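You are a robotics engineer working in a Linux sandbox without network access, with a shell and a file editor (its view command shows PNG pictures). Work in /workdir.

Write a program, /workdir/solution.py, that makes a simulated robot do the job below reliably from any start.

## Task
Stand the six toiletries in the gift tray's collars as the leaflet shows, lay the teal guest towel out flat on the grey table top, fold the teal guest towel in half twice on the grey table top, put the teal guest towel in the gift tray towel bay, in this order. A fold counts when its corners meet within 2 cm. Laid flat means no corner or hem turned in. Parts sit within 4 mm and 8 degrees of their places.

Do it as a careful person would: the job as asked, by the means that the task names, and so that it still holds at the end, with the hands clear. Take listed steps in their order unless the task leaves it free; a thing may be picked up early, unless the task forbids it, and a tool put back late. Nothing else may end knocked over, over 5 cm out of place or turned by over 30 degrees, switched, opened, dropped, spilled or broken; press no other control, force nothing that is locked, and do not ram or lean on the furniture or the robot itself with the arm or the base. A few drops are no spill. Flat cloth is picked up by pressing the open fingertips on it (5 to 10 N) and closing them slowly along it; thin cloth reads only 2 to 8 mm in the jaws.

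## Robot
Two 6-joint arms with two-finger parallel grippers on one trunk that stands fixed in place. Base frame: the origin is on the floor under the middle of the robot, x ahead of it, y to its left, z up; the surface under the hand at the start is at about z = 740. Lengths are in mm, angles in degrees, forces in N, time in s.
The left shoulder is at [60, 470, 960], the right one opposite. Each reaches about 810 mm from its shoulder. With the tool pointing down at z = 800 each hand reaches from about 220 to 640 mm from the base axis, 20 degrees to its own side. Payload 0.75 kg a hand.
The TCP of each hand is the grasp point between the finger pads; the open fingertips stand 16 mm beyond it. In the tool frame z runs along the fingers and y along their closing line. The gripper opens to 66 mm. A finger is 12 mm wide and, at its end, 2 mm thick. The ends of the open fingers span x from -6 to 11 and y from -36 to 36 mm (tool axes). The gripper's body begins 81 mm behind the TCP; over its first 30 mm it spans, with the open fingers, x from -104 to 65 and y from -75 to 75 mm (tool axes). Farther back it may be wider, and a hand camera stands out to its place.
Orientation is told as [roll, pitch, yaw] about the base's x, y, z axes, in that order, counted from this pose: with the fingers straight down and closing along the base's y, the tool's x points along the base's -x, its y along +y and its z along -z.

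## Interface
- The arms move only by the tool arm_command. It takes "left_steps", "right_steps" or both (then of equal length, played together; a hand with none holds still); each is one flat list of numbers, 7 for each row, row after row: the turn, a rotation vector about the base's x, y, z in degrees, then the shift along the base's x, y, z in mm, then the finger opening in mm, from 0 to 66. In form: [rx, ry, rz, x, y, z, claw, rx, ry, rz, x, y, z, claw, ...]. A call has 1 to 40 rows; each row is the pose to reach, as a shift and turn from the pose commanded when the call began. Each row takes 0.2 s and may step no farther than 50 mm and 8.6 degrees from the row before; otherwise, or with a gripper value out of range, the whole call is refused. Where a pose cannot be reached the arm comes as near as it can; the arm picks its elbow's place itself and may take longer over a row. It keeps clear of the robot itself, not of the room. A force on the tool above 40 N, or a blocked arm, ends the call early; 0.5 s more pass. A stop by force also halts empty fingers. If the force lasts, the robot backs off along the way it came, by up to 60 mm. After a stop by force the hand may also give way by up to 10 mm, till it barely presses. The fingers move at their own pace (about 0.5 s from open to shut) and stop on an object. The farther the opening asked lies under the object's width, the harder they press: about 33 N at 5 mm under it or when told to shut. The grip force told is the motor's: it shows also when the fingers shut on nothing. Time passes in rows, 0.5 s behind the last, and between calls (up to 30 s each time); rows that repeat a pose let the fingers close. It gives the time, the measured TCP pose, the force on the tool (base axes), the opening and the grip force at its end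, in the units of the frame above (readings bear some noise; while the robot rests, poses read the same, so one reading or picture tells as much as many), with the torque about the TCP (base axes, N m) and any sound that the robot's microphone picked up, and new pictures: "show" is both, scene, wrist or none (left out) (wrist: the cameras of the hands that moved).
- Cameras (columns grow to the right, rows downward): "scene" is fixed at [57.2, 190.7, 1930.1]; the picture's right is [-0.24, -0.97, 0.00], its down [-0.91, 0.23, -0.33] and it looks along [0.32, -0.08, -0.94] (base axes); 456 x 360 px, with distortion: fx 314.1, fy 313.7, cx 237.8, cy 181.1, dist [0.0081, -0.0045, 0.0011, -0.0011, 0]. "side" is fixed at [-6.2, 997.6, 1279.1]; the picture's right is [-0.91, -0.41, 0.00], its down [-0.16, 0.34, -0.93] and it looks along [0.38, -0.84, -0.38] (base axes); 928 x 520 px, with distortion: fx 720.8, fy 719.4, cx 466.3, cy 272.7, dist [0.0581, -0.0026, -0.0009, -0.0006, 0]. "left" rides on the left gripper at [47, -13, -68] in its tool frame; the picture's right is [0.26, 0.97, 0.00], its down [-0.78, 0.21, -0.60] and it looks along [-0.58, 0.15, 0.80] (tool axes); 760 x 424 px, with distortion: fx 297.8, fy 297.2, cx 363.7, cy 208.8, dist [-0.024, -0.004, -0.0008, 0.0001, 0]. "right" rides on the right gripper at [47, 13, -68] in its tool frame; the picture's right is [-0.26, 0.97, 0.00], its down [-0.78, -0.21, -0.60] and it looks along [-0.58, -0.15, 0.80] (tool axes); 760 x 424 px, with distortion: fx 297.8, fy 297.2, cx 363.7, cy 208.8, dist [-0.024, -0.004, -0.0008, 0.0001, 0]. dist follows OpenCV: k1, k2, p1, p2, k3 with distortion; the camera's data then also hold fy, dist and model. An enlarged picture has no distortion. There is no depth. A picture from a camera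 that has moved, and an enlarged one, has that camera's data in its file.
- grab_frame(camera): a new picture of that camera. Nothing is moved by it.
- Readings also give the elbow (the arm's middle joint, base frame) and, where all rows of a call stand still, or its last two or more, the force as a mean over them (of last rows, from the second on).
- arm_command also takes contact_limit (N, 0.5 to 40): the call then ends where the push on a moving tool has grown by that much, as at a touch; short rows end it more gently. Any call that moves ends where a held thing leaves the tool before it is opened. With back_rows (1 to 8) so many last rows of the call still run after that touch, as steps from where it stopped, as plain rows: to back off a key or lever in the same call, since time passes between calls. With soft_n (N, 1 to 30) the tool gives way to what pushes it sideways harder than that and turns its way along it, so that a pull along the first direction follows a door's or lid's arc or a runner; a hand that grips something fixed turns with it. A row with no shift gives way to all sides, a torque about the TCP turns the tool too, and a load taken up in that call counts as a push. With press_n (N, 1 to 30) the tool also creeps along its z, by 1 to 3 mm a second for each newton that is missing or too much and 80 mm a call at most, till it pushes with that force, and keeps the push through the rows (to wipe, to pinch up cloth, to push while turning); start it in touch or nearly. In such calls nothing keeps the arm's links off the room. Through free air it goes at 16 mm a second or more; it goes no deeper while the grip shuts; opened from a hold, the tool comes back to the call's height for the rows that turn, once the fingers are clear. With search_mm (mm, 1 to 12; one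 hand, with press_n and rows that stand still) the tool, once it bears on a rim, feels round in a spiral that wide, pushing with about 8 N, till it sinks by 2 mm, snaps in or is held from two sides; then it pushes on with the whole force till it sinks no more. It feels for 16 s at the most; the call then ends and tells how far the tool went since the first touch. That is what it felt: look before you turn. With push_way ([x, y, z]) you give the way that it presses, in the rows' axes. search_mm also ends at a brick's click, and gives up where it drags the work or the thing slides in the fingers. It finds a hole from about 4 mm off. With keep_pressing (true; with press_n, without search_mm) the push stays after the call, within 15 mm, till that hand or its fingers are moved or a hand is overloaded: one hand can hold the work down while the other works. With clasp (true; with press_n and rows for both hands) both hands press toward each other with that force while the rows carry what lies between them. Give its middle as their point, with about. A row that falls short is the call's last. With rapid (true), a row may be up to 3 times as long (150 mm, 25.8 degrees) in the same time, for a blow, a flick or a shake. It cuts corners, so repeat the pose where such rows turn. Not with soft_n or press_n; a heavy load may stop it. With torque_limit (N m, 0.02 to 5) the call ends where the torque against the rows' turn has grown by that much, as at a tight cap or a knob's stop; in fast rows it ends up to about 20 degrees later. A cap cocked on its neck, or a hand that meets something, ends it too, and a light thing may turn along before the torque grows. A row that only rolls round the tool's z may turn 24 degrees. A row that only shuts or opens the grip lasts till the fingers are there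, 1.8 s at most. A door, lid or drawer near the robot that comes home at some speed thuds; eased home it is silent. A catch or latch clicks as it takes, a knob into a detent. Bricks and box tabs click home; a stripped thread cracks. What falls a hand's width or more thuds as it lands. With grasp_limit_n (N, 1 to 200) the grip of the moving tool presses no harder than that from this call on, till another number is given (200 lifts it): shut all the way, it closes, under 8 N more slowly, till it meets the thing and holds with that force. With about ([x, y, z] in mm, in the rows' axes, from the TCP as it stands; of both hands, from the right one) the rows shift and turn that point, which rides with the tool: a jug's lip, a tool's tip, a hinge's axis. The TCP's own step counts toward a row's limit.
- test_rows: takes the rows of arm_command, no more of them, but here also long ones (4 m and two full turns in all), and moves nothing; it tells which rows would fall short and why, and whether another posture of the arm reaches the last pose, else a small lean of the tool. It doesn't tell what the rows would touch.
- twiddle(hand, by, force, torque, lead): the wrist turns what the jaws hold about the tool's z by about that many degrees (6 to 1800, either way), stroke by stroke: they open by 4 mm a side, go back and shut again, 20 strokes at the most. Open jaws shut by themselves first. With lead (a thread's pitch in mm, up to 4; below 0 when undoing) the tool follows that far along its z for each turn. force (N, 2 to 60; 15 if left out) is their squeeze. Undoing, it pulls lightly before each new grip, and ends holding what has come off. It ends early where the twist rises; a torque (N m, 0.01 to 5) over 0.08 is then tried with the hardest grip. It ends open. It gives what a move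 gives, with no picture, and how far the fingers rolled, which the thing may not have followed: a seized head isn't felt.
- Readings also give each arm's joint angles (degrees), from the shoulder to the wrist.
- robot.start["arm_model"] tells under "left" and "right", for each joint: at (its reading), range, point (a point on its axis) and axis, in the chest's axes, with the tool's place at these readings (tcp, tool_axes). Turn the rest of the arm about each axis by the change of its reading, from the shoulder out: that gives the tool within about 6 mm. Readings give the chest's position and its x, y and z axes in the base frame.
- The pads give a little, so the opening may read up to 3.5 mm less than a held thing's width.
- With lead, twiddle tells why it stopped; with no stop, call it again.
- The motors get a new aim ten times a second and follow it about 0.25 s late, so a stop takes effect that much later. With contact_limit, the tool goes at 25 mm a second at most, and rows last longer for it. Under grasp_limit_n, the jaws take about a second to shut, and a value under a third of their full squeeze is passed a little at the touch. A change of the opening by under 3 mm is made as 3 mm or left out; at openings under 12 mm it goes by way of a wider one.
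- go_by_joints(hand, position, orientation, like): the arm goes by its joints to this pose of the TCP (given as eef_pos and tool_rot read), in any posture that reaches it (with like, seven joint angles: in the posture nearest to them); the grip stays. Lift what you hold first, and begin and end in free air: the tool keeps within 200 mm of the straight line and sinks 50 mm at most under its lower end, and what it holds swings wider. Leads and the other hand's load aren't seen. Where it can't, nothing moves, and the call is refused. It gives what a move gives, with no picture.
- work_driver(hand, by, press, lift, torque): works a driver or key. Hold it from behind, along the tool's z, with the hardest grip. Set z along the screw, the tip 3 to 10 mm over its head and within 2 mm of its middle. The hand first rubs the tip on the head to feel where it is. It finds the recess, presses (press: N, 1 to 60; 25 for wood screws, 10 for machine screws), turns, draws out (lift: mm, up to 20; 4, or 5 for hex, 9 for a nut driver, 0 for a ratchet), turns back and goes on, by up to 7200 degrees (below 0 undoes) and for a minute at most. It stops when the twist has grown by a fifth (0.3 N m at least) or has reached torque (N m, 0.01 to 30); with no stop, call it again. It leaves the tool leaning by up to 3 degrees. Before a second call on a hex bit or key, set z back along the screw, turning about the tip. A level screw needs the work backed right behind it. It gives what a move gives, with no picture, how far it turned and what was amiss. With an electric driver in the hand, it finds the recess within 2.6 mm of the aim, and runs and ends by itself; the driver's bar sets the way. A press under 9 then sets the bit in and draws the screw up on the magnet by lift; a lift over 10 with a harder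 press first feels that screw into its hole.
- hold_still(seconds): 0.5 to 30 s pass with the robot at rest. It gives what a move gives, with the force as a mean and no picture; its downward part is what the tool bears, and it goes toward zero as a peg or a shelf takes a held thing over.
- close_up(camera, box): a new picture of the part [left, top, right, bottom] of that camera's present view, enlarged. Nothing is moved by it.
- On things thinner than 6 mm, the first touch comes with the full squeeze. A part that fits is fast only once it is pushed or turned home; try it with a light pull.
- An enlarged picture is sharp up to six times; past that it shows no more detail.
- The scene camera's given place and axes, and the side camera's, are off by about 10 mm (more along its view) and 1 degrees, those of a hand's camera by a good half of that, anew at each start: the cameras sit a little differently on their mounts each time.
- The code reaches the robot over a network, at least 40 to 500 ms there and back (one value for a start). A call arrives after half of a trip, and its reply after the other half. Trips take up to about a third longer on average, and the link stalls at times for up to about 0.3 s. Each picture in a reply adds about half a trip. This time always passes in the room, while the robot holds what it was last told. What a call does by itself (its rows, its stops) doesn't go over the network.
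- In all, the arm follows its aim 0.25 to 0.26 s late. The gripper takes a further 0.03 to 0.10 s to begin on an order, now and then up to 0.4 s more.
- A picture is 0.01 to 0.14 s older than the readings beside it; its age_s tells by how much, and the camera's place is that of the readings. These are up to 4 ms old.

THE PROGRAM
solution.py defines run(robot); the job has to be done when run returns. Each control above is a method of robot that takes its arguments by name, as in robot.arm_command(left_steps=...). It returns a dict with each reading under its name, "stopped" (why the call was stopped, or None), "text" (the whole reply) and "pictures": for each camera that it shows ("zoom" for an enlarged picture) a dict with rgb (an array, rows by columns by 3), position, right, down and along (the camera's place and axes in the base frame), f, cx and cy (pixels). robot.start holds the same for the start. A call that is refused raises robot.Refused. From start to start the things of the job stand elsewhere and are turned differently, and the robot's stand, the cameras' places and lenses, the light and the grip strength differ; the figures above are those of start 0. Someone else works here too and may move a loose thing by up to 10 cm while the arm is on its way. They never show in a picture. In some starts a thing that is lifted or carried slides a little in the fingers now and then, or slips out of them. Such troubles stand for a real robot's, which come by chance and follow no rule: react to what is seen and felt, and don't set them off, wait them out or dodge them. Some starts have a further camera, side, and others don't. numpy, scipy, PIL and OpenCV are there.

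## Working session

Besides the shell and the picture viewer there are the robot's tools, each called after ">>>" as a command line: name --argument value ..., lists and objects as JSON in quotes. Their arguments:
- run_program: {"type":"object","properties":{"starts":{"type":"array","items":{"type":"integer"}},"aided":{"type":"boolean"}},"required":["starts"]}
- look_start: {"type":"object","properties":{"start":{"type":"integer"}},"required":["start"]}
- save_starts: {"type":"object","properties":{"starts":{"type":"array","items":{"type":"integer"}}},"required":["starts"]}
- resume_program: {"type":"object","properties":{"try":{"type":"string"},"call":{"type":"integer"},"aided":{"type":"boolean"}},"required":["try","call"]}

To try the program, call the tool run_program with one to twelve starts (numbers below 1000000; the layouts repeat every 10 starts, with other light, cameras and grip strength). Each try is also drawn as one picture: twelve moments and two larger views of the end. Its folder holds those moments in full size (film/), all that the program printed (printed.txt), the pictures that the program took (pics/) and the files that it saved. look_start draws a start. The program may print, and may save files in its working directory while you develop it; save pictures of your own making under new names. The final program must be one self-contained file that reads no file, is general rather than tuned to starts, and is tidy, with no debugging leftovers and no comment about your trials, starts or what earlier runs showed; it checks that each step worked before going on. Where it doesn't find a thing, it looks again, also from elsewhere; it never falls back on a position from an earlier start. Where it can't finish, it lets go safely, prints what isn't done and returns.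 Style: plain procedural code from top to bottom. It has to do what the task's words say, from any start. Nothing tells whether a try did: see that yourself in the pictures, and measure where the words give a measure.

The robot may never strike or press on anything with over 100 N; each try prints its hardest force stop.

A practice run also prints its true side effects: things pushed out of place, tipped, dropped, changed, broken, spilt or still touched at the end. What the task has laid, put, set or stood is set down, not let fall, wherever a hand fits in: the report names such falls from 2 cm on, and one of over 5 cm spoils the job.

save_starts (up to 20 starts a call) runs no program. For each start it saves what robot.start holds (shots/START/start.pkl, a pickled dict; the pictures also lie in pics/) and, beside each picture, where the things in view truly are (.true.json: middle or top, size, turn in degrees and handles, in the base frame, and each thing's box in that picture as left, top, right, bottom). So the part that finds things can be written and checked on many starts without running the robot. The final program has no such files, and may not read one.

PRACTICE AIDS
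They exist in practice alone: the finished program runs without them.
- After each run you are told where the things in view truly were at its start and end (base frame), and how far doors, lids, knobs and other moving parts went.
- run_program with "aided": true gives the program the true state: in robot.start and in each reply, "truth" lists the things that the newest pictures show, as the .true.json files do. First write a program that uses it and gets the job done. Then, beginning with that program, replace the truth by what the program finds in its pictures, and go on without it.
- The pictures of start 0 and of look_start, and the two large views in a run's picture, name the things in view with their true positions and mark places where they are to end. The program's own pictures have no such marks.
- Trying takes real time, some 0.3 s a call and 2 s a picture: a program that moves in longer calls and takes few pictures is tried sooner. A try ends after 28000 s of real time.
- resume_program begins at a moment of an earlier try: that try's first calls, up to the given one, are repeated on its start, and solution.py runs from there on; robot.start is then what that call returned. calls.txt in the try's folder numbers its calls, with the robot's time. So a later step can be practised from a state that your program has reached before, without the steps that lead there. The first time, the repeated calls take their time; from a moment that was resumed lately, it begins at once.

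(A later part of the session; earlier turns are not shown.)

```bash
cd /workdir; ls; wc -l src/*.py; cat src/a_motion.py
```

```text
an1.py
cal0.py
counter
dev.py
exp
kin.py
lastpic.py
lg.sh
mk.py
mont.py
pics
runs
shots
solution.py
src
st.py
start0
sub.py
sv.py
sv2.py
sv3.py
t1.py
t10.py
t11.py
t12.py
t13.py
t14.py
t15.py
t16.py
t17.py
t18.py
t19.py
t2.py
t20.py
t21.py
t22.py
t23.py
t24.py
t25.py
t26.py
t27.py
t28.py
t29.py
t3.py
t30.py
t31.py
t32.py
t33.py
t34.py
t4.py
t5.py
t6.py
t7.py
t8.py
t9.py
tl.sh
v
vis0.py
  267 src/a_motion.py
  268 src/b_vision.py
  116 src/c_tray.py
  245 src/d_things.py
  109 src/e_room.py
  127 src/f_survey.py
  416 src/g_items.py
   54 src/h_cloth.py
  218 src/i_hold.py
   97 src/j_flat.py
   91 src/k_fold.py
 2008 total
"""Pack the gift tray: six toiletries into their collars, then the towel spread, folded and laid in.

Lengths are in mm and angles in degrees, in the base frame. A pose is a pair (point, axes).
A hand's pose is that of the point midway between its fingertips.
"""
import cv2
import numpy as np
from scipy.optimize import least_squares
from scipy.spatial import ConvexHull

HANDS = ("left", "right")
SIDE = {"left": 1, "right": -1}
TABLE = 740.0
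X, Y, Z = np.eye(3)
S = {}  # all that is measured during the job


class GiveUp(Exception):
    """A step that did not work, however it was tried."""


# ---------------------------------------------------------------- geometry

def turn(vector):
    return cv2.Rodrigues(np.radians(np.asarray(vector, float)))[0]


def turn_of(axes):
    return np.degrees(cv2.Rodrigues(axes)[0].ravel())


def length(v):
    return float(np.linalg.norm(v))


def unit(v):
    return v / (np.linalg.norm(v, axis=-1, keepdims=True) + 1e-9)


def wrap(angle, period=360):
    return (angle + period / 2) % period - period / 2


def bearing(v):
    return float(np.degrees(np.arctan2(v[1], v[0])))


def heading(yaw):
    return turn(Z * yaw)[:, 0]


def at(point, z):
    return np.array([point[0], point[1], z], float)


def chain(a, b):
    """The pose b, given in the frame a, in the frame that a is given in."""
    return a[0] + a[1] @ b[0], a[1] @ b[1]


def inverse(pose):
    return -pose[1].T @ pose[0], pose[1].T


def placed(pose, points):
    return pose[0] + points @ pose[1].T


def nudged(pose, step):
    """The pose turned about its own point by step[:3] and shifted by step[3:]."""
    return pose[0] + step[3:], turn(step[:3]) @ pose[1]


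def step_between(a, b):
    return np.r_[turn_of(b[1] @ a[1].T), b[0] - a[0]]


def attitude(yaw, tilt=0.0, roll=0.0):
    """Tool axes of a hand that faces yaw, its fingers leaning forward from straight down by tilt."""
    return turn(Z * yaw) @ turn(-Y * tilt) @ turn(X * roll) @ np.diag([-1.0, 1.0, -1.0])


# ---------------------------------------------------------------- the arms

TIP = 16.0  # from the TCP to the fingertips
PAD_MIDDLE = 2.0 * X  # the pads lie a little beside the tool's axis
FOREARM_TO_TOOL = np.array([[0.0, 0, 1], [0, 1, 0], [-1, 0, 0]])
JOINT_LOW = np.array([-170, -88, -76, -170, 15, -170])
JOINT_HIGH = np.array([170, 78, 75, 170, 123, 170])
FRICTION_LAG = np.array([0.27, 0.56, 0.49, 0.15, 0.14, 0.32])  # how far a moving joint trails its aim


def set_up_arms(robot):
    S.update(robot=robot, reply=robot.start, arm={}, held={})
    chest = np.array(robot.start["chest position"])
    for hand in HANDS:
        model = robot.start["arm_model"][hand]
        shoulder, elbow, wrist = (np.array(model["point"][i]) for i in (1, 3, 5))
        S["arm"][hand] = dict(
            shoulder=chest + shoulder,
            links=(length(elbow - shoulder), length(wrist - elbow), length(model["tcp"] - wrist) + TIP),
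            offsets=np.zeros(6), lag=np.zeros(6), claw=66.0)


def forward(hand, q):
    """The hand's pose at these joint angles."""
    arm = S["arm"][hand]
    upper, fore, tool = arm["links"]
    waist = turn(Z * q[0])
    forearm = waist @ turn(Y * (q[1] + q[2]))
    axes = forearm @ turn(X * q[3]) @ turn(Y * q[4]) @ turn(X * q[5]) @ FOREARM_TO_TOOL
    elbow = arm["shoulder"] + upper * (waist @ turn(Y * q[1]))[:, 2]
    return elbow + fore * forearm[:, 0] + tool * axes[:, 2], axes


def joints(hand, pose):
    """The joint angles that give the pose, or that come nearest to it."""
    arm = S["arm"][hand]
    upper, fore, tool = arm["links"]
    wrist = pose[0] - tool * pose[1][:, 2] - arm["shoulder"]
    span = length(wrist)
    at_shoulder = np.degrees(np.arccos(np.clip((upper**2 + span**2 - fore**2) / (2 * upper * span), -1, 1)))
    at_elbow = np.degrees(np.arccos(np.clip((upper**2 + fore**2 - span**2) / (2 * upper * fore), -1, 1)))
    q = [bearing(wrist), bearing([wrist[2], length(wrist[:2])]) - at_shoulder, 90 - at_elbow]
    m = (turn(Z * q[0]) @ turn(Y * (q[1] + q[2]))).T @ pose[1] @ FOREARM_TO_TOOL.T
    bend = np.degrees(np.arccos(np.clip(m[0, 0], -1, 1)))
    return np.array(q + [bearing([-m[2, 0], m[1, 0]]), bend, bearing([m[0, 2], m[0, 1]])])


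def true_pose(hand, q):
    """Where the hand really is when its joints read q."""
    point, axes = forward(hand, q + S["arm"][hand]["offsets"])
    return point + axes @ PAD_MIDDLE, axes


def read_joints(hand, pose):
    """What the joints read when the hand really is at the pose."""
    return joints(hand, (pose[0] - pose[1] @ PAD_MIDDLE, pose[1])) - S["arm"][hand]["offsets"]


def slack(hand, pose):
    """How far the joints are from their nearest limit at the pose; negative if it is out of reach."""
    q = read_joints(hand, pose)
    return float(min((q - JOINT_LOW).min(), (JOINT_HIGH - q).min()))


def joints_now(hand):
    roll, pitch, yaw = S["reply"][hand + "_tool_rot"]
    axes = attitude(yaw, -pitch, roll)
    return joints(hand, (np.array(S["reply"][hand + "_eef_pos"]) + TIP * axes[:, 2], axes))


def hand_pose(hand):
    return true_pose(hand, joints_now(hand))


def opening(hand):
    return S["reply"][hand + "_opening"]


def force(hand):
    return np.array(S["reply"][hand + "_ft_force"])


def command(**arguments):
    S["reply"] = S["robot"].arm_command(**arguments)
    return S["reply"]["stopped"]


def tcp_step(hand, q_from, q_to):
    """The turn and shift of a row that takes the joints from one reading to another."""
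    (a, a_axes), (b, b_axes) = forward(hand, q_from), forward(hand, q_to)
    return step_between((a - TIP * a_axes[:, 2], a_axes), (b - TIP * b_axes[:, 2], b_axes))


def within_reach(hand, pose):
    """The pose, drawn toward the shoulder if the arm is too short for it."""
    upper, fore, tool = S["arm"][hand]["links"]
    wrist = pose[0] - tool * pose[1][:, 2] - S["arm"][hand]["shoulder"]
    return pose[0] - unit(wrist) * max(0, length(wrist) - 0.989 * (upper + fore)), pose[1]


def joint_track(hand, poses, counts):
    """Joint readings along straight lines through the poses, and each joint's lag on the way."""
    q, lag, start = joints_now(hand), S["arm"][hand]["lag"], hand_pose(hand)
    track = []
    for pose, count in zip(poses, counts):
        step = step_between(start, pose)
        for i in range(1, count + 1):
            q_next = read_joints(hand, within_reach(hand, nudged(start, step * i / count)))
            moving = np.abs(q_next - q) > 0.04
            lag = np.where(moving, np.sign(q_next - q) * FRICTION_LAG, lag)
            q = np.where(moving, q_next, q)
            track.append((q_next, lag))
        start = pose
    return track


def eased(tracks, aims):
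    """The tracks, with further rows wherever one would step farther than a row may."""
    result = {hand: [] for hand in tracks}
    for i in range(len(next(iter(tracks.values())))):
        steps = [tcp_step(hand, aims[hand], sum(track[i])) for hand, track in tracks.items()]
        parts = 1 + int(max(max(length(step[:3]) / 8.2, length(step[3:]) / 48) for step in steps))
        for hand, track in tracks.items():
            q, lag = track[i]
            result[hand] += [(aim - lag, lag) for aim in np.linspace(aims[hand], q + lag, parts + 1)[1:]]
        aims = {hand: sum(track[i]) for hand, track in tracks.items()}
    return result


def move(paths, pace=32.0, rest=0, widen=0.0, **options):
    """Take each hand through its list of poses, all in step, at pace mm a row, leading the aim by the joints'
    friction, while the fingers part by widen mm a row. Returns why the move was stopped, or None."""
    spans = []
    for hand, poses in paths.items():
        steps = [step_between(a, b) for a, b in zip([hand_pose(hand)] + poses, poses)]
        spans.append([max(length(s[3:]) / pace, length(s[:3]) / min(6.0, 2 + pace / 5)) for s in steps])
    counts = np.maximum(np.ceil(np.max(spans, axis=0)), 1).astype(int)
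    tracks = {hand: joint_track(hand, poses, counts) for hand, poses in paths.items()}
    aims = {hand: joints_now(hand) + S["arm"][hand]["lag"] for hand in paths}
    tracks = eased({hand: track + track[-1:] * rest for hand, track in tracks.items()}, aims)
    for first in range(0, len(next(iter(tracks.values()))), 40):
        rows, before = {}, {hand: joints_now(hand) for hand in paths}
        for hand, track in tracks.items():
            rows[hand + "_steps"] = []
            for q, lag in track[first:first + 40]:
                S["arm"][hand]["claw"] = min(66.0, S["arm"][hand]["claw"] + widen)
                rows[hand + "_steps"] += [float(v) for v in (*tcp_step(hand, aims[hand], q + lag), S["arm"][hand]["claw"])]
        stopped = command(**rows, **options)
        for hand, track in tracks.items():
            q, lag = track[first:first + 40][-1]
            aims[hand] = q + lag
            short = np.clip(q + lag - joints_now(hand), -FRICTION_LAG, FRICTION_LAG)
            far = np.abs(joints_now(hand) - before[hand]) > 0.15
            S["arm"][hand]["lag"] = np.zeros(6) if stopped else np.where(far, lag, short)
        if stopped:
            return stopped
    return None


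def go(hand, *poses, **options):
    return move({hand: list(poses)}, **options)


def settle(goals, within=1.5, tries=4):
    """Correct the hands until they rest that near their goals; height counts for less."""
    for _ in range(tries):
        off = {hand: [goal] for hand, goal in goals.items()
               if length((step_between(hand_pose(hand), goal) * [1, 1, 1, 1, 1, 0.4])) > within}
        if not off or move(off, pace=10):
            return


def shifted(hand, shift):
    point, axes = hand_pose(hand)
    return point + shift, axes


def set_claws(openings, rows=2, **options):
    """Take the fingers to these openings, evenly over that many rows."""
    steps = {}
    for hand, width in openings.items():
        widths = [*np.linspace(min(66, max(0, opening(hand))), width, rows)[1:], width]
        steps[hand + "_steps"] = [float(v) for w in widths for v in (0, 0, 0, 0, 0, 0, w)]
        S["arm"][hand]["claw"] = float(width)
    return command(**steps, **options)
```

```bash
cd /workdir; cat src/e_room.py src/h_cloth.py
```

```text
# ---------------------------------------------------------------- keeping clear

PALM = np.array([[(-104, -75, -127), (65, 75, -97)], [(-145, -75, -240), (65, 75, -127)],
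                 [(30, -35, -100), (65, 35, -68)]], float)
FINGER = np.array([[(-9, 0, -20), (10, 6, 0)], [(-14, 0, -50), (18, 14, -20)], [(-23, 0, -97), (30, 28, -50)]], float)
TRUNK = 135.0
PALM_CORNERS = np.concatenate([block(*box.T) for box in PALM])


def hand_boxes(hand, width):
    """Boxes that enclose the hand and what it holds, in sets, each with its frame in the hand's."""
    finger = FINGER + Y * width / 2
    sets = [((np.zeros(3), np.eye(3)), np.concatenate([PALM, finger, np.sort(finger * [1, -1, 1], axis=1)]))]
    if hand in S["held"]:
        name, grip = S["held"][hand]
        sets.append((grip, np.array([[item_points(name).min(0), item_points(name).max(0)]])))
    return sets


def obstacles(but=None, heap=True):
    """Points on all that stands on the table."""
    points = [leaflet_points(), placed(S["tray"], frame_edges(0, TRAY_HALF, TRAY_HALF, TRAY_RIM, 1, 12)[0])]
    for name, pose in S["item"].items():
        if name != but and name not in [held for held, _ in S["held"].values()]:
            skin = block(np.linspace(-26, 26, 6), (-12, 12), (70,)) if name == "soap" else item_points(name)[::4]
            points += [placed(pose, skin * [1, 1, share]) for share in (1, 0.75, 0.5, 0.2)]
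    return np.concatenate(points + [S["heap"]] * heap)


def clearance(pose, boxes, points):
    """The least distance from the boxes at the pose to the points, and from the palm to the table."""
    least = placed(pose, PALM_CORNERS)[:, 2].min() - TABLE
    for frame, bounds in boxes:
        local = placed(inverse(chain(pose, frame)), points)
        local = local[np.abs(local).max(1) < 330]
        gaps = np.maximum(np.maximum(bounds[:, :1] - local, local - bounds[:, 1:]), 0)
        least = min(least, np.sqrt(np.square(gaps).sum(-1).min(initial=1e4)))
    return least


def trunk_gap(pose):
    """How far the low parts of the hand and the wrist are in front of the robot's own trunk."""
    points = np.r_[placed(pose, PALM_CORNERS), [placed(pose, -205 * Z) - 50 * X]]
    return points[points[:, 2] < 960, 0].min(initial=400) - TRUNK


def raised(pose, z):
    return at(pose[0], max(z, pose[0][2])), pose[1]


def facing(hand, point):
    """The yaw of the hand when its arm points straight at the point."""
    return bearing(point - S["arm"][hand]["shoulder"])


def route_margin(hand, start, route, boxes, points):
    """The least clearance along the straight lines through the poses; negative if the arm cannot follow."""
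    least, q = 100.0, read_joints(hand, start)
    for pose in route:
        step = step_between(start, pose)
        count = int(max(length(step[3:]) / 15, length(step[:3]) / 6)) + 1
        for i in range(1, count + 1):
            here = nudged(start, step * i / count)
            q, before = read_joints(hand, here), q
            if slack(hand, here) < -1 or np.abs(q - before).max() > 40:
                return -1.0
            least = min(least, clearance(here, boxes, points))
        start = pose
    return least


def route_to(hand, goal):
    """The simplest way to the goal that keeps well clear of everything, or else the clearest."""
    start, boxes, points = hand_pose(hand), hand_boxes(hand, S["arm"][hand]["claw"]), obstacles()
    wanted = min(30.0, *(0.9 * clearance(pose, boxes, points) for pose in (start, goal)))
    swung = true_pose(hand, (joints_now(hand) + read_joints(hand, goal)) / 2)
    shoulder = S["arm"][hand]["shoulder"]
    near = shoulder + 360 * heading(facing(hand, swung[0])), attitude(facing(hand, swung[0]))
    routes = [[goal], [swung, goal]]
    for z in (890, 940, 1060):
        ends = raised(start, z), raised(goal, z)
        routes += [[ends[0], *middle, ends[1], goal] for middle in ([], [raised(swung, z)], [(at(near[0], z), near[1])])]
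    margins = []
    for route in routes:
        margins.append(route_margin(hand, start, route, boxes, points))
        if margins[-1] >= max(wanted, 1):
            break
    if max(margins) < 0 or clearance(goal, boxes, obstacles(heap=False)) <= 0:
        raise GiveUp("the %s hand has no clear way" % hand)
    return routes[len(margins) - 1 - int(np.argmax(margins[::-1]))]


def travel(hand, goal, **options):
    return go(hand, *route_to(hand, goal), **options)


def park(hand):
    """Take the hand out of the other's way and out of the pictures."""
    goal = at(S["arm"][hand]["shoulder"] + [235, 20 * SIDE[hand], 0], 1040), attitude(0)
    if length(hand_pose(hand)[0] - goal[0]) > 40:
        travel(hand, goal, pace=42)


def pose_to_see(hand, target, axes, distance):
    """The pose with these axes in which the hand's camera has the target just above the fingertips."""
    eye, lens_axes = S["camera"][hand]["given"]
    return target - axes @ (eye + distance * unit(lens_axes[:, 2] - 0.2 * lens_axes[:, 1])), axes


# ---------------------------------------------------------------- the towel's outline

TOWEL, PLY = (290.0, 350.0), 6.0


def outline_of(cloth, low, cell):
    """Points 2 mm apart around a map's patch, anticlockwise."""
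    contour = max(cv2.findContours(cloth.astype(np.uint8), cv2.RETR_EXTERNAL, cv2.CHAIN_APPROX_NONE)[0], key=len)
    loop = low + cell * contour[:, 0, ::-1]
    loop = (np.roll(loop, 1, axis=0) + loop + np.roll(loop, -1, axis=0)) / 3
    loop = np.r_[loop, loop[:1]]
    way = np.r_[0, np.cumsum(np.linalg.norm(np.diff(loop, axis=0), axis=1))]
    marks = np.arange(0, way[-1], 2.0)
    return np.c_[np.interp(marks, way, loop[:, 0]), np.interp(marks, way, loop[:, 1]), np.full(len(marks), TABLE)]


def vertices(loop, arm=36):
    """The outline's convex points, each with its index, its angle, the direction inward and the rim beside it."""
    ahead, behind = (np.roll(loop, sign * arm // 2, axis=0) - loop for sign in (-1, 1))
    angles = np.degrees(np.arctan2(np.cross(ahead, behind)[:, 2], np.sum(ahead * behind, 1))) % 360
    least = np.min([np.roll(angles, shift) for shift in range(-arm // 3, arm // 3 + 1)], axis=0)
    return [dict(index=i, point=loop[i], angle=angles[i], inward=unit(unit(ahead[i]) + unit(behind[i])),
                 rim=np.roll(loop, 28 - i, axis=0)[:57] - loop[i])
            for i in np.flatnonzero((angles == least) & (angles < 150))]


def stand_off(middle):
    """Open both hands and take them high up on either side of the point, looking at it."""
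    paths = {}
    for hand in HANDS:
        S["arm"][hand]["claw"] = 66.0
        y = np.clip(middle[1], -120, 160) + SIDE[hand] * 290
        goal = np.array([np.clip(middle[0] - 60, 290, 400), y, 1150]), attitude(-SIDE[hand] * 88, 10)
        paths[hand] = [raised(hand_pose(hand), 900), goal]
    move(paths, pace=42)


def survey_towel():
    """Both hands' views of the towel, and its outline."""
    for _ in range(3):
        stand_off(S["towel"])
        views = [look(hand) for hand in HANDS]
        cloth = towel_map(views, TABLE + PLY / 2, 2.0)
        if cloth.sum() < 1000:
            cloth = towel_map([look("scene")], TABLE + PLY, 2.0)
            if cloth.sum() < 1000:
                break
            views = []
        last, S["towel"] = S["towel"], at(MAP_LOW + 2.0 * np.argwhere(cloth).mean(0), TABLE)
        if views and length(S["towel"] - last) < 110:
            return views, outline_of(cloth, MAP_LOW, 2.0)
    raise GiveUp("the towel is nowhere to be seen")
```

```bash
cd /workdir; cat src/i_hold.py src/j_flat.py
```

```text
# ---------------------------------------------------------------- holding cloth

ANY_WAY = block((0, 180), (0, -15, 15, -30, 30, -45, 45), (-15, 0, 15, 30))  # facing, askew and tilt of a pinch
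ACROSS = block((-90, 90), (0, -10, 10, -20, 20), (-15, 0, 15, 25, 35))


def sight_vertex(hand, vertex, z):
    """Where the hand's camera has the vertex from close by; None if it is not there."""
    view, rim = look(hand), vertex["rim"]
    teal = np.minimum(tint(view["rgb"], TEAL, 2.0), 0.09) + np.where(behind_fingers(view), np.nan, 0).astype(np.float32)
    along = unit(rim[6:] - rim[:-6])
    pose, share, _ = fit_edges(view, (at(vertex["point"], z), np.eye(3)),
                               lambda _: [(teal, 0.02, rim[3:-3], along, np.cross(along, Z))],
                               (16, 10, 6, 4), [0.05, 0.05, 3, 12, 12, 0.05], within=3)
    return at(pose[0], TABLE) if share > 0.4 else None


def yaw_of(hand):
    """Where the hand would face if it stood upright, counted on from where its arm points."""
    point, axes = hand_pose(hand)
    lean = np.cross(axes[:, 2], -Z)
    axes = turn(unit(lean) * np.degrees(np.arccos(-axes[2, 2]))) @ axes
    return facing(hand, point) + wrap(bearing(-axes[:, 0]) - facing(hand, point))


def leaning(hand, point, yaw, points):
    """The pose at the point, facing yaw, that leans no more than reach and room ask for."""
    outward, best = heading(facing(hand, point)), (-np.inf, None)
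    for lean in range(0, 76, 5):
        for way in (outward, -X, X) if lean else (X,):
            pose = point, turn(np.cross(way, Z) * lean) @ attitude(yaw)
            margin = min(slack(hand, pose) - 10, trunk_gap(pose), clearance(pose, hand_boxes(None, 10), points) - 12)
            best = max(best, (margin, pose), key=lambda entry: entry[0])
        if best[0] > 0:
            break
    return best[1]


def over(pose, height=70):
    """The pose from which the hand sees the spot that it is to pinch."""
    return pose[0] + height * Z + (0.3 * height) * unit(pose[1][:, 0] * [1, 1, 0]), pose[1]


def pinches(hand, vertex, inset, ways=ANY_WAY, dip=0):
    """The poses in which the hand can pinch the cloth that far in from the vertex, as (cost, pose), the best first."""
    point, points, found = at(vertex["point"] + inset * vertex["inward"], TABLE + PLY), obstacles(heap=False), []
    for about, askew, tilt in ways:
        pose = point, turn(np.cross(vertex["inward"], Z) * dip) @ attitude(bearing(vertex["inward"]) + about + askew, tilt)
        spare = min(slack(hand, pose), slack(hand, over(pose)))
        if spare > 3 and min(trunk_gap(pose), trunk_gap(over(pose))) > -3:
            room = min(clearance(here, hand_boxes(None, 66), points) for here in (pose, over(pose)))
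            if room > 5:
                found.append((abs(askew) / 15 + abs(tilt) / 20 + abs(read_joints(hand, pose)[5]) / 90
                              + max(0, 10 - spare) / 4 + max(0, 20 - room) / 8, pose))
    return sorted(found, key=lambda entry: entry[0])


def hands_apart(poses):
    """The gap between the two hands at these poses."""
    skin = np.concatenate([block(*np.linspace(*box, 4).T) for box in PALM])
    return clearance(poses["left"], hand_boxes(None, 66), placed(poses["right"], skin))


def two_pinches(pair, *how):
    """The best poses for the left and the right hand on these two vertices, as (cost, poses); None if there are none."""
    options = [(a[0] + b[0], dict(left=a[1], right=b[1]))
               for b in pinches("right", pair["right"], *how)[:12] for a in pinches("left", pair["left"], *how)[:12]]
    for cost, poses in sorted(options, key=lambda entry: entry[0]):
        if hands_apart(poses) > 25 and hands_apart({hand: over(pose) for hand, pose in poses.items()}) > 15:
            return cost, poses
    return None


def together(*stages, **options):
    """Take the hands through these stages, each of which has a pose for each hand; go on if cloth slips from one."""
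    for _ in range(3):
        stopped = move({hand: [stage[hand] for stage in stages] for hand in stages[0]}, **options)
        if "held thing" not in (stopped or ""):
            break
        gaps = [sum(length(pose[0] - hand_pose(hand)[0]) for hand, pose in stage.items()) for stage in stages]
        stages = stages[int(np.argmin(gaps)):]


def has_cloth(hand):
    return opening(hand) > 1.0


def pinch(goals, spots, gape=40.0, plies=1):
    """Look again at each hand's spot, press the open fingertips on the cloth and close them along it. On several
    plies the inner finger stays where it is and pins them. Gives for each hand where it pressed and how much
    cloth it has beyond the fingertips, or None if the cloth was not there or not caught."""
    for hand in set(HANDS) - set(goals):
        park(hand)
    together({hand: raised(over(pose), 960) for hand, pose in goals.items()},
             {hand: over(pose) for hand, pose in goals.items()}, pace=42)
    seen = {hand: sight_vertex(hand, spots[hand], TABLE + PLY * (plies - 0.5)) for hand in goals}
    if any(point is None for point in seen.values()):
        return None
    goals = {hand: (point + seen[hand] - spots[hand]["point"] + 3 * (plies - 1) * Z, axes) for hand, (point, axes) in goals.items()}
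    for hand in goals:
        S["arm"][hand]["claw"] = gape
    above = {hand: (point + (10 + PLY * plies) * Z, axes) for hand, (point, axes) in goals.items()}
    together(above, pace=16)
    settle(above, within=2.5, tries=2)
    together(goals, pace=6)

    def press(widths):
        slide = {hand: spots[hand]["inward"] * (plies > 1) / 2 for hand in goals}
        command(press_n=7 + (plies > 1), push_way=[0, 0, -1], **{hand + "_steps": [
            float(v) for width in widths for v in (0, 0, 0, *slide[hand] * (gape - width), width)] for hand in goals})

    press([gape] * 5)
    bites = {}
    for hand in goals:
        tip = hand_pose(hand)[0]
        close = sight_vertex(hand, dict(spots[hand], point=seen[hand]), tip[2] + PLY * plies / 3)
        bites[hand] = tip, (tip - (seen[hand] if close is None else close)) @ spots[hand]["inward"] + gape / 2
    press([*np.linspace(gape, 0, 9), 0])
    set_claws({hand: 0 for hand in goals})
    for hand in goals:
        S["arm"][hand]["lag"] = np.zeros(6)
    if all(has_cloth(hand) for hand in goals):
        return bites
    release({hand: np.zeros(3) for hand in goals})
    return None


def gap_between_hands():
    return length(hand_pose("left")[0] - hand_pose("right")[0])


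def stretch():
    """Draw the hands apart until the cloth between them is taut."""
    def apart(mm):
        command(**{hand + "_steps": [0, 0, 0, 0, SIDE[hand] * mm / 2, 0, 0] for hand in HANDS})

    apart(20)
    start, asked = gap_between_hands(), 0
    while asked - (gap_between_hands() - start) < 12 and gap_between_hands() < 430:
        apart(20)
        asked += 20
    apart(gap_between_hands() - start - asked - 6)
    for hand in HANDS:
        S["arm"][hand]["lag"] = np.zeros(6)


def laying_place():
    """The middle line of the flat towel, and the least and the greatest x at which it may lie."""
    y, edge, page = max(130.0, S["tray"][0][1] + 350), S["tray"][0][0] - TRAY_HALF - 45, leaflet_points()
    return y, edge + 10, page[np.abs(page[:, 1] - y) < 200, 0].min(initial=700) - 12


def sweep(paths, **options):
    """Take the fingertips, which hold cloth, through these points, turning the hands to their yaws on the way."""
    points, poses = obstacles(heap=False), {}
    corners = {hand: [hand_pose(hand)[0], *path] for hand, path in paths.items()}
    counts = np.max([np.linalg.norm(np.diff(path, axis=0), axis=1) for path in corners.values()], axis=0) // 60 + 1
    for hand, path in corners.items():
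        spots = np.concatenate([np.linspace(a, b, int(count) + 1)[1:] for a, b, count in zip(path, path[1:], counts)])
        yaws = np.linspace(yaw_of(hand), S["arm"][hand]["yaw"], len(spots) + 1)[1:]
        poses[hand] = [leaning(hand, spot, yaw, points) for spot, yaw in zip(spots, yaws)]
    together(*(dict(zip(poses, stage)) for stage in zip(*poses.values())), **options)


def abreast(gap, *stages):
    """Paths for both hands, that far apart on either side of the towel's lane, through these (x, z)."""
    return {hand: [np.array([x, laying_place()[0] + SIDE[hand] * gap / 2, z]) for x, z in stages] for hand in HANDS}


def release(ways, comb=0):
    """Open the hands, each shifting its way so that the finger behind stays where it is. Let that finger comb
    the hem out by that many mm, and lift the hands off."""
    together(*({hand: shifted(hand, (4.5 * way + 0.7 * Z) * row) for hand, way in ways.items()} for row in range(1, 5)),
             widen=10.5)
    if comb:
        together({hand: shifted(hand, comb * way + 4 * Z) for hand, way in ways.items()}, pace=8)
    together({hand: shifted(hand, 70 * Z) for hand in ways}, pace=15)


def spread_out(reach):
    """Lift the cloth that both hands hold, which reaches that far from them, stretch it, and draw it down on the
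    table, its body trailing on the side where it lay."""
    _, near, far = laying_place()
    left, right = (hand_pose(hand)[0] for hand in HANDS)
    spin, away = 90 - bearing(left - right), np.cross(left - right, S["towel"] - right)[2] > 0
    together({hand: shifted(hand, 110 * Z) for hand in HANDS}, pace=25)
    for hand in HANDS:
        S["arm"][hand]["yaw"] = np.clip(yaw_of(hand) + spin, -125 - 43 * SIDE[hand], 125 - 43 * SIDE[hand])
    top = TABLE + reach - 25
    if away:
        start, end = near + 25, min(far - 22, max(near + 30, 235) + reach - 20, near + 335)
        way = (start + 50, top - 45), (end - 30, 790)
    else:
        start, end = min(far - 30, near + 350), max(near + 40, min(240, far - reach + 15))
        way = (start - 85, top - 38), (end + 35, 790)
    sweep(abreast(np.clip(gap_between_hands() - 30, 200, 300), (near + 150, top + 65)), pace=30)
    stretch()
    gap = gap_between_hands()
    sweep(abreast(gap, (start, top + 20), (start, top)), pace=22, rest=5)
    sweep(abreast(gap, *way, (end, TABLE + 12)), pace=30)
    release({hand: np.zeros(3) for hand in HANDS})
    S["towel"] = np.array([(start + end) / 2, laying_place()[0], TABLE])


def draw_out(hand):
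    """Lift the towel by the one spot that the hand holds, so that it falls open, and draw it down along its lane."""
    y, near, far = laying_place()
    here, x = hand_pose(hand)[0], min(near + 150, far - 150)
    S["arm"][hand]["yaw"] = yaw_of(hand)
    start, end = (y - 150, y + 230) if hand == "left" else (y + 20, y - 160)
    sweep({hand: [here + 120 * Z, at((here + S["towel"]) / 2, TABLE + 440)]}, pace=25)
    S["arm"][hand]["yaw"] = np.clip(yaw_of(hand), -80 - 30 * SIDE[hand], 80 - 30 * SIDE[hand])
    sweep({hand: [np.array([x, start, TABLE + 440]), np.array([x, start, TABLE + 400])]}, pace=30, rest=4)
    sweep({hand: [np.array([x, end - 30 * SIDE[hand], 800]), np.array([x, end, TABLE + 14])]}, pace=30)
    release({hand: np.zeros(3)})
    S["towel"] = np.array([x, y, TABLE])


# ---------------------------------------------------------------- laying the towel flat

def spot_on(loop, index, inward, reach=28):
    """A point of the outline, with the direction inward and that many points of the rim on either side."""
    rim = np.roll(loop, reach - index, axis=0)[:2 * reach + 1]
    return dict(point=rim[reach], inward=inward, rim=rim - rim[reach])


def hems_of(loop):
    """The straight stretches of the outline between two square corners, each with its ends, length and bulge."""
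    corners, hems = [v["index"] for v in vertices(loop) if 70 < v["angle"] < 112], []
    for first, last in zip(corners, corners[1:] + [index + len(loop) for index in corners[:1]]):
        run = np.roll(loop, -first, axis=0)[:last - first + 1]
        along = unit(run[-1] - run[0])
        hem = dict(first=first, last=last, ends=run[[0, -1]], along=along, length=length(run[-1] - run[0]),
                   bulge=np.abs(np.cross(run - run[0], along)[:, 2]).max())
        if hem["bulge"] < 22 and hem["length"] > 90:
            hems.append(hem)
    return hems


def hem_pairs(loop, hem, steps=4):
    """Pairs of spots near the ends of a hem, with how much less good they are than its corners."""
    inward = np.cross(Z, hem["along"])
    return [(a + b, spot_on(loop, hem["first"] + 11 + 12 * a, inward), spot_on(loop, hem["last"] - 11 - 12 * b, inward))
            for a in range(steps) for b in range(steps) if hem["length"] - 24 * (a + b) > 245]


def far_pairs(loop):
    """Pairs of vertices far apart, those first that are likeliest to be the ends of a hem."""
    found = vertices(loop)
    return [(max(a["angle"] - 90, 0) / 15 + max(b["angle"] - 90, 0) / 15 + abs(length(a["point"] - b["point"]) - 320) / 30, a, b)
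            for i, a in enumerate(found) for b in found[:i] if length(a["point"] - b["point"]) > 190]


def best_pair(pairs, *how):
    """Of these (cost, spot, spot), the pair that the hands can best pinch, as (spots, poses); None if there is none."""
    best = np.inf, None
    for cost, *spots in sorted(pairs, key=lambda entry: entry[0]):
        for a, b in (spots, spots[::-1]):
            pair = dict(left=a, right=b)
            found = cost < best[0] and abs(wrap(bearing(a["point"] - b["point"]) - 90)) < 110 and two_pinches(pair, *how)
            if found and cost + found[0] < best[0]:
                best = cost + found[0], (pair, found[1])
    return best[1]


def lies_flat(hems):
    """Whether the outline is that of the whole towel, and where and how the folds need it."""
    y, near, _ = laying_place()
    sizes = [hem["length"] - TOWEL[int(abs(hem["along"][1]) > 0.95)] for hem in hems]
    corners = np.array([hem["ends"][0] for hem in hems])
    return (len(hems) == 4 and max(np.abs(sizes)) < 14 and max(hem["bulge"] for hem in hems) < 12
            and corners[:, 0].min() > near - 8 and abs(corners[:, 1].mean() - y) < 45)


def next_hold(loop):
    """Where to take the towel so that spreading it opens it most: (spots, poses, how far the cloth reaches)."""
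    hems = [hem for hem in hems_of(loop) if 255 < hem["length"] < TOWEL[1] + 20]
    long = [hem for hem in hems if hem["length"] > TOWEL[0] + 22]
    if not long and len(hems) == 4:
        long = [hem for hem in hems if abs(hem["along"][0]) > 0.7]
    for chosen, reach in ((long, TOWEL[0]), ([hem for hem in hems if hem["length"] > TOWEL[0] - 20], TOWEL[1])):
        found = best_pair([pair for hem in chosen for pair in hem_pairs(loop, hem)], 18)
        if found:
            return *found, reach
    found = best_pair(far_pairs(loop), 22)
    return found and (*found, TOWEL[1] + 20)


def single_hold(loop):
    """The sharpest vertex that one hand can pinch, as (spots, poses); None if there is none."""
    options = [(cost + vertex["angle"] / 15 + 3 * (hand == "right") + S["dice"].uniform(0, 3), hand, vertex, pose)
               for vertex in vertices(loop) for hand in HANDS for cost, pose in pinches(hand, vertex, 24)[:1]]
    if not options:
        return None
    _, hand, vertex, pose = min(options, key=lambda option: option[0])
    return {hand: vertex}, {hand: pose}


def lay_flat():
    """Spread the towel again and again until it lies flat; gives its outline."""
    for attempt in range(24):
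        loop = survey_towel()[1]
        if lies_flat(hems_of(loop)):
            return loop
        hold = next_hold(loop) if attempt % 7 != 6 else None
        if hold:
            if pinch(hold[1], hold[0]):
                spread_out(hold[2])
            continue
        hold = single_hold(loop)
        if hold and pinch(hold[1], hold[0]):
            draw_out(*hold[0])
    raise GiveUp("the towel does not come to lie flat")
```

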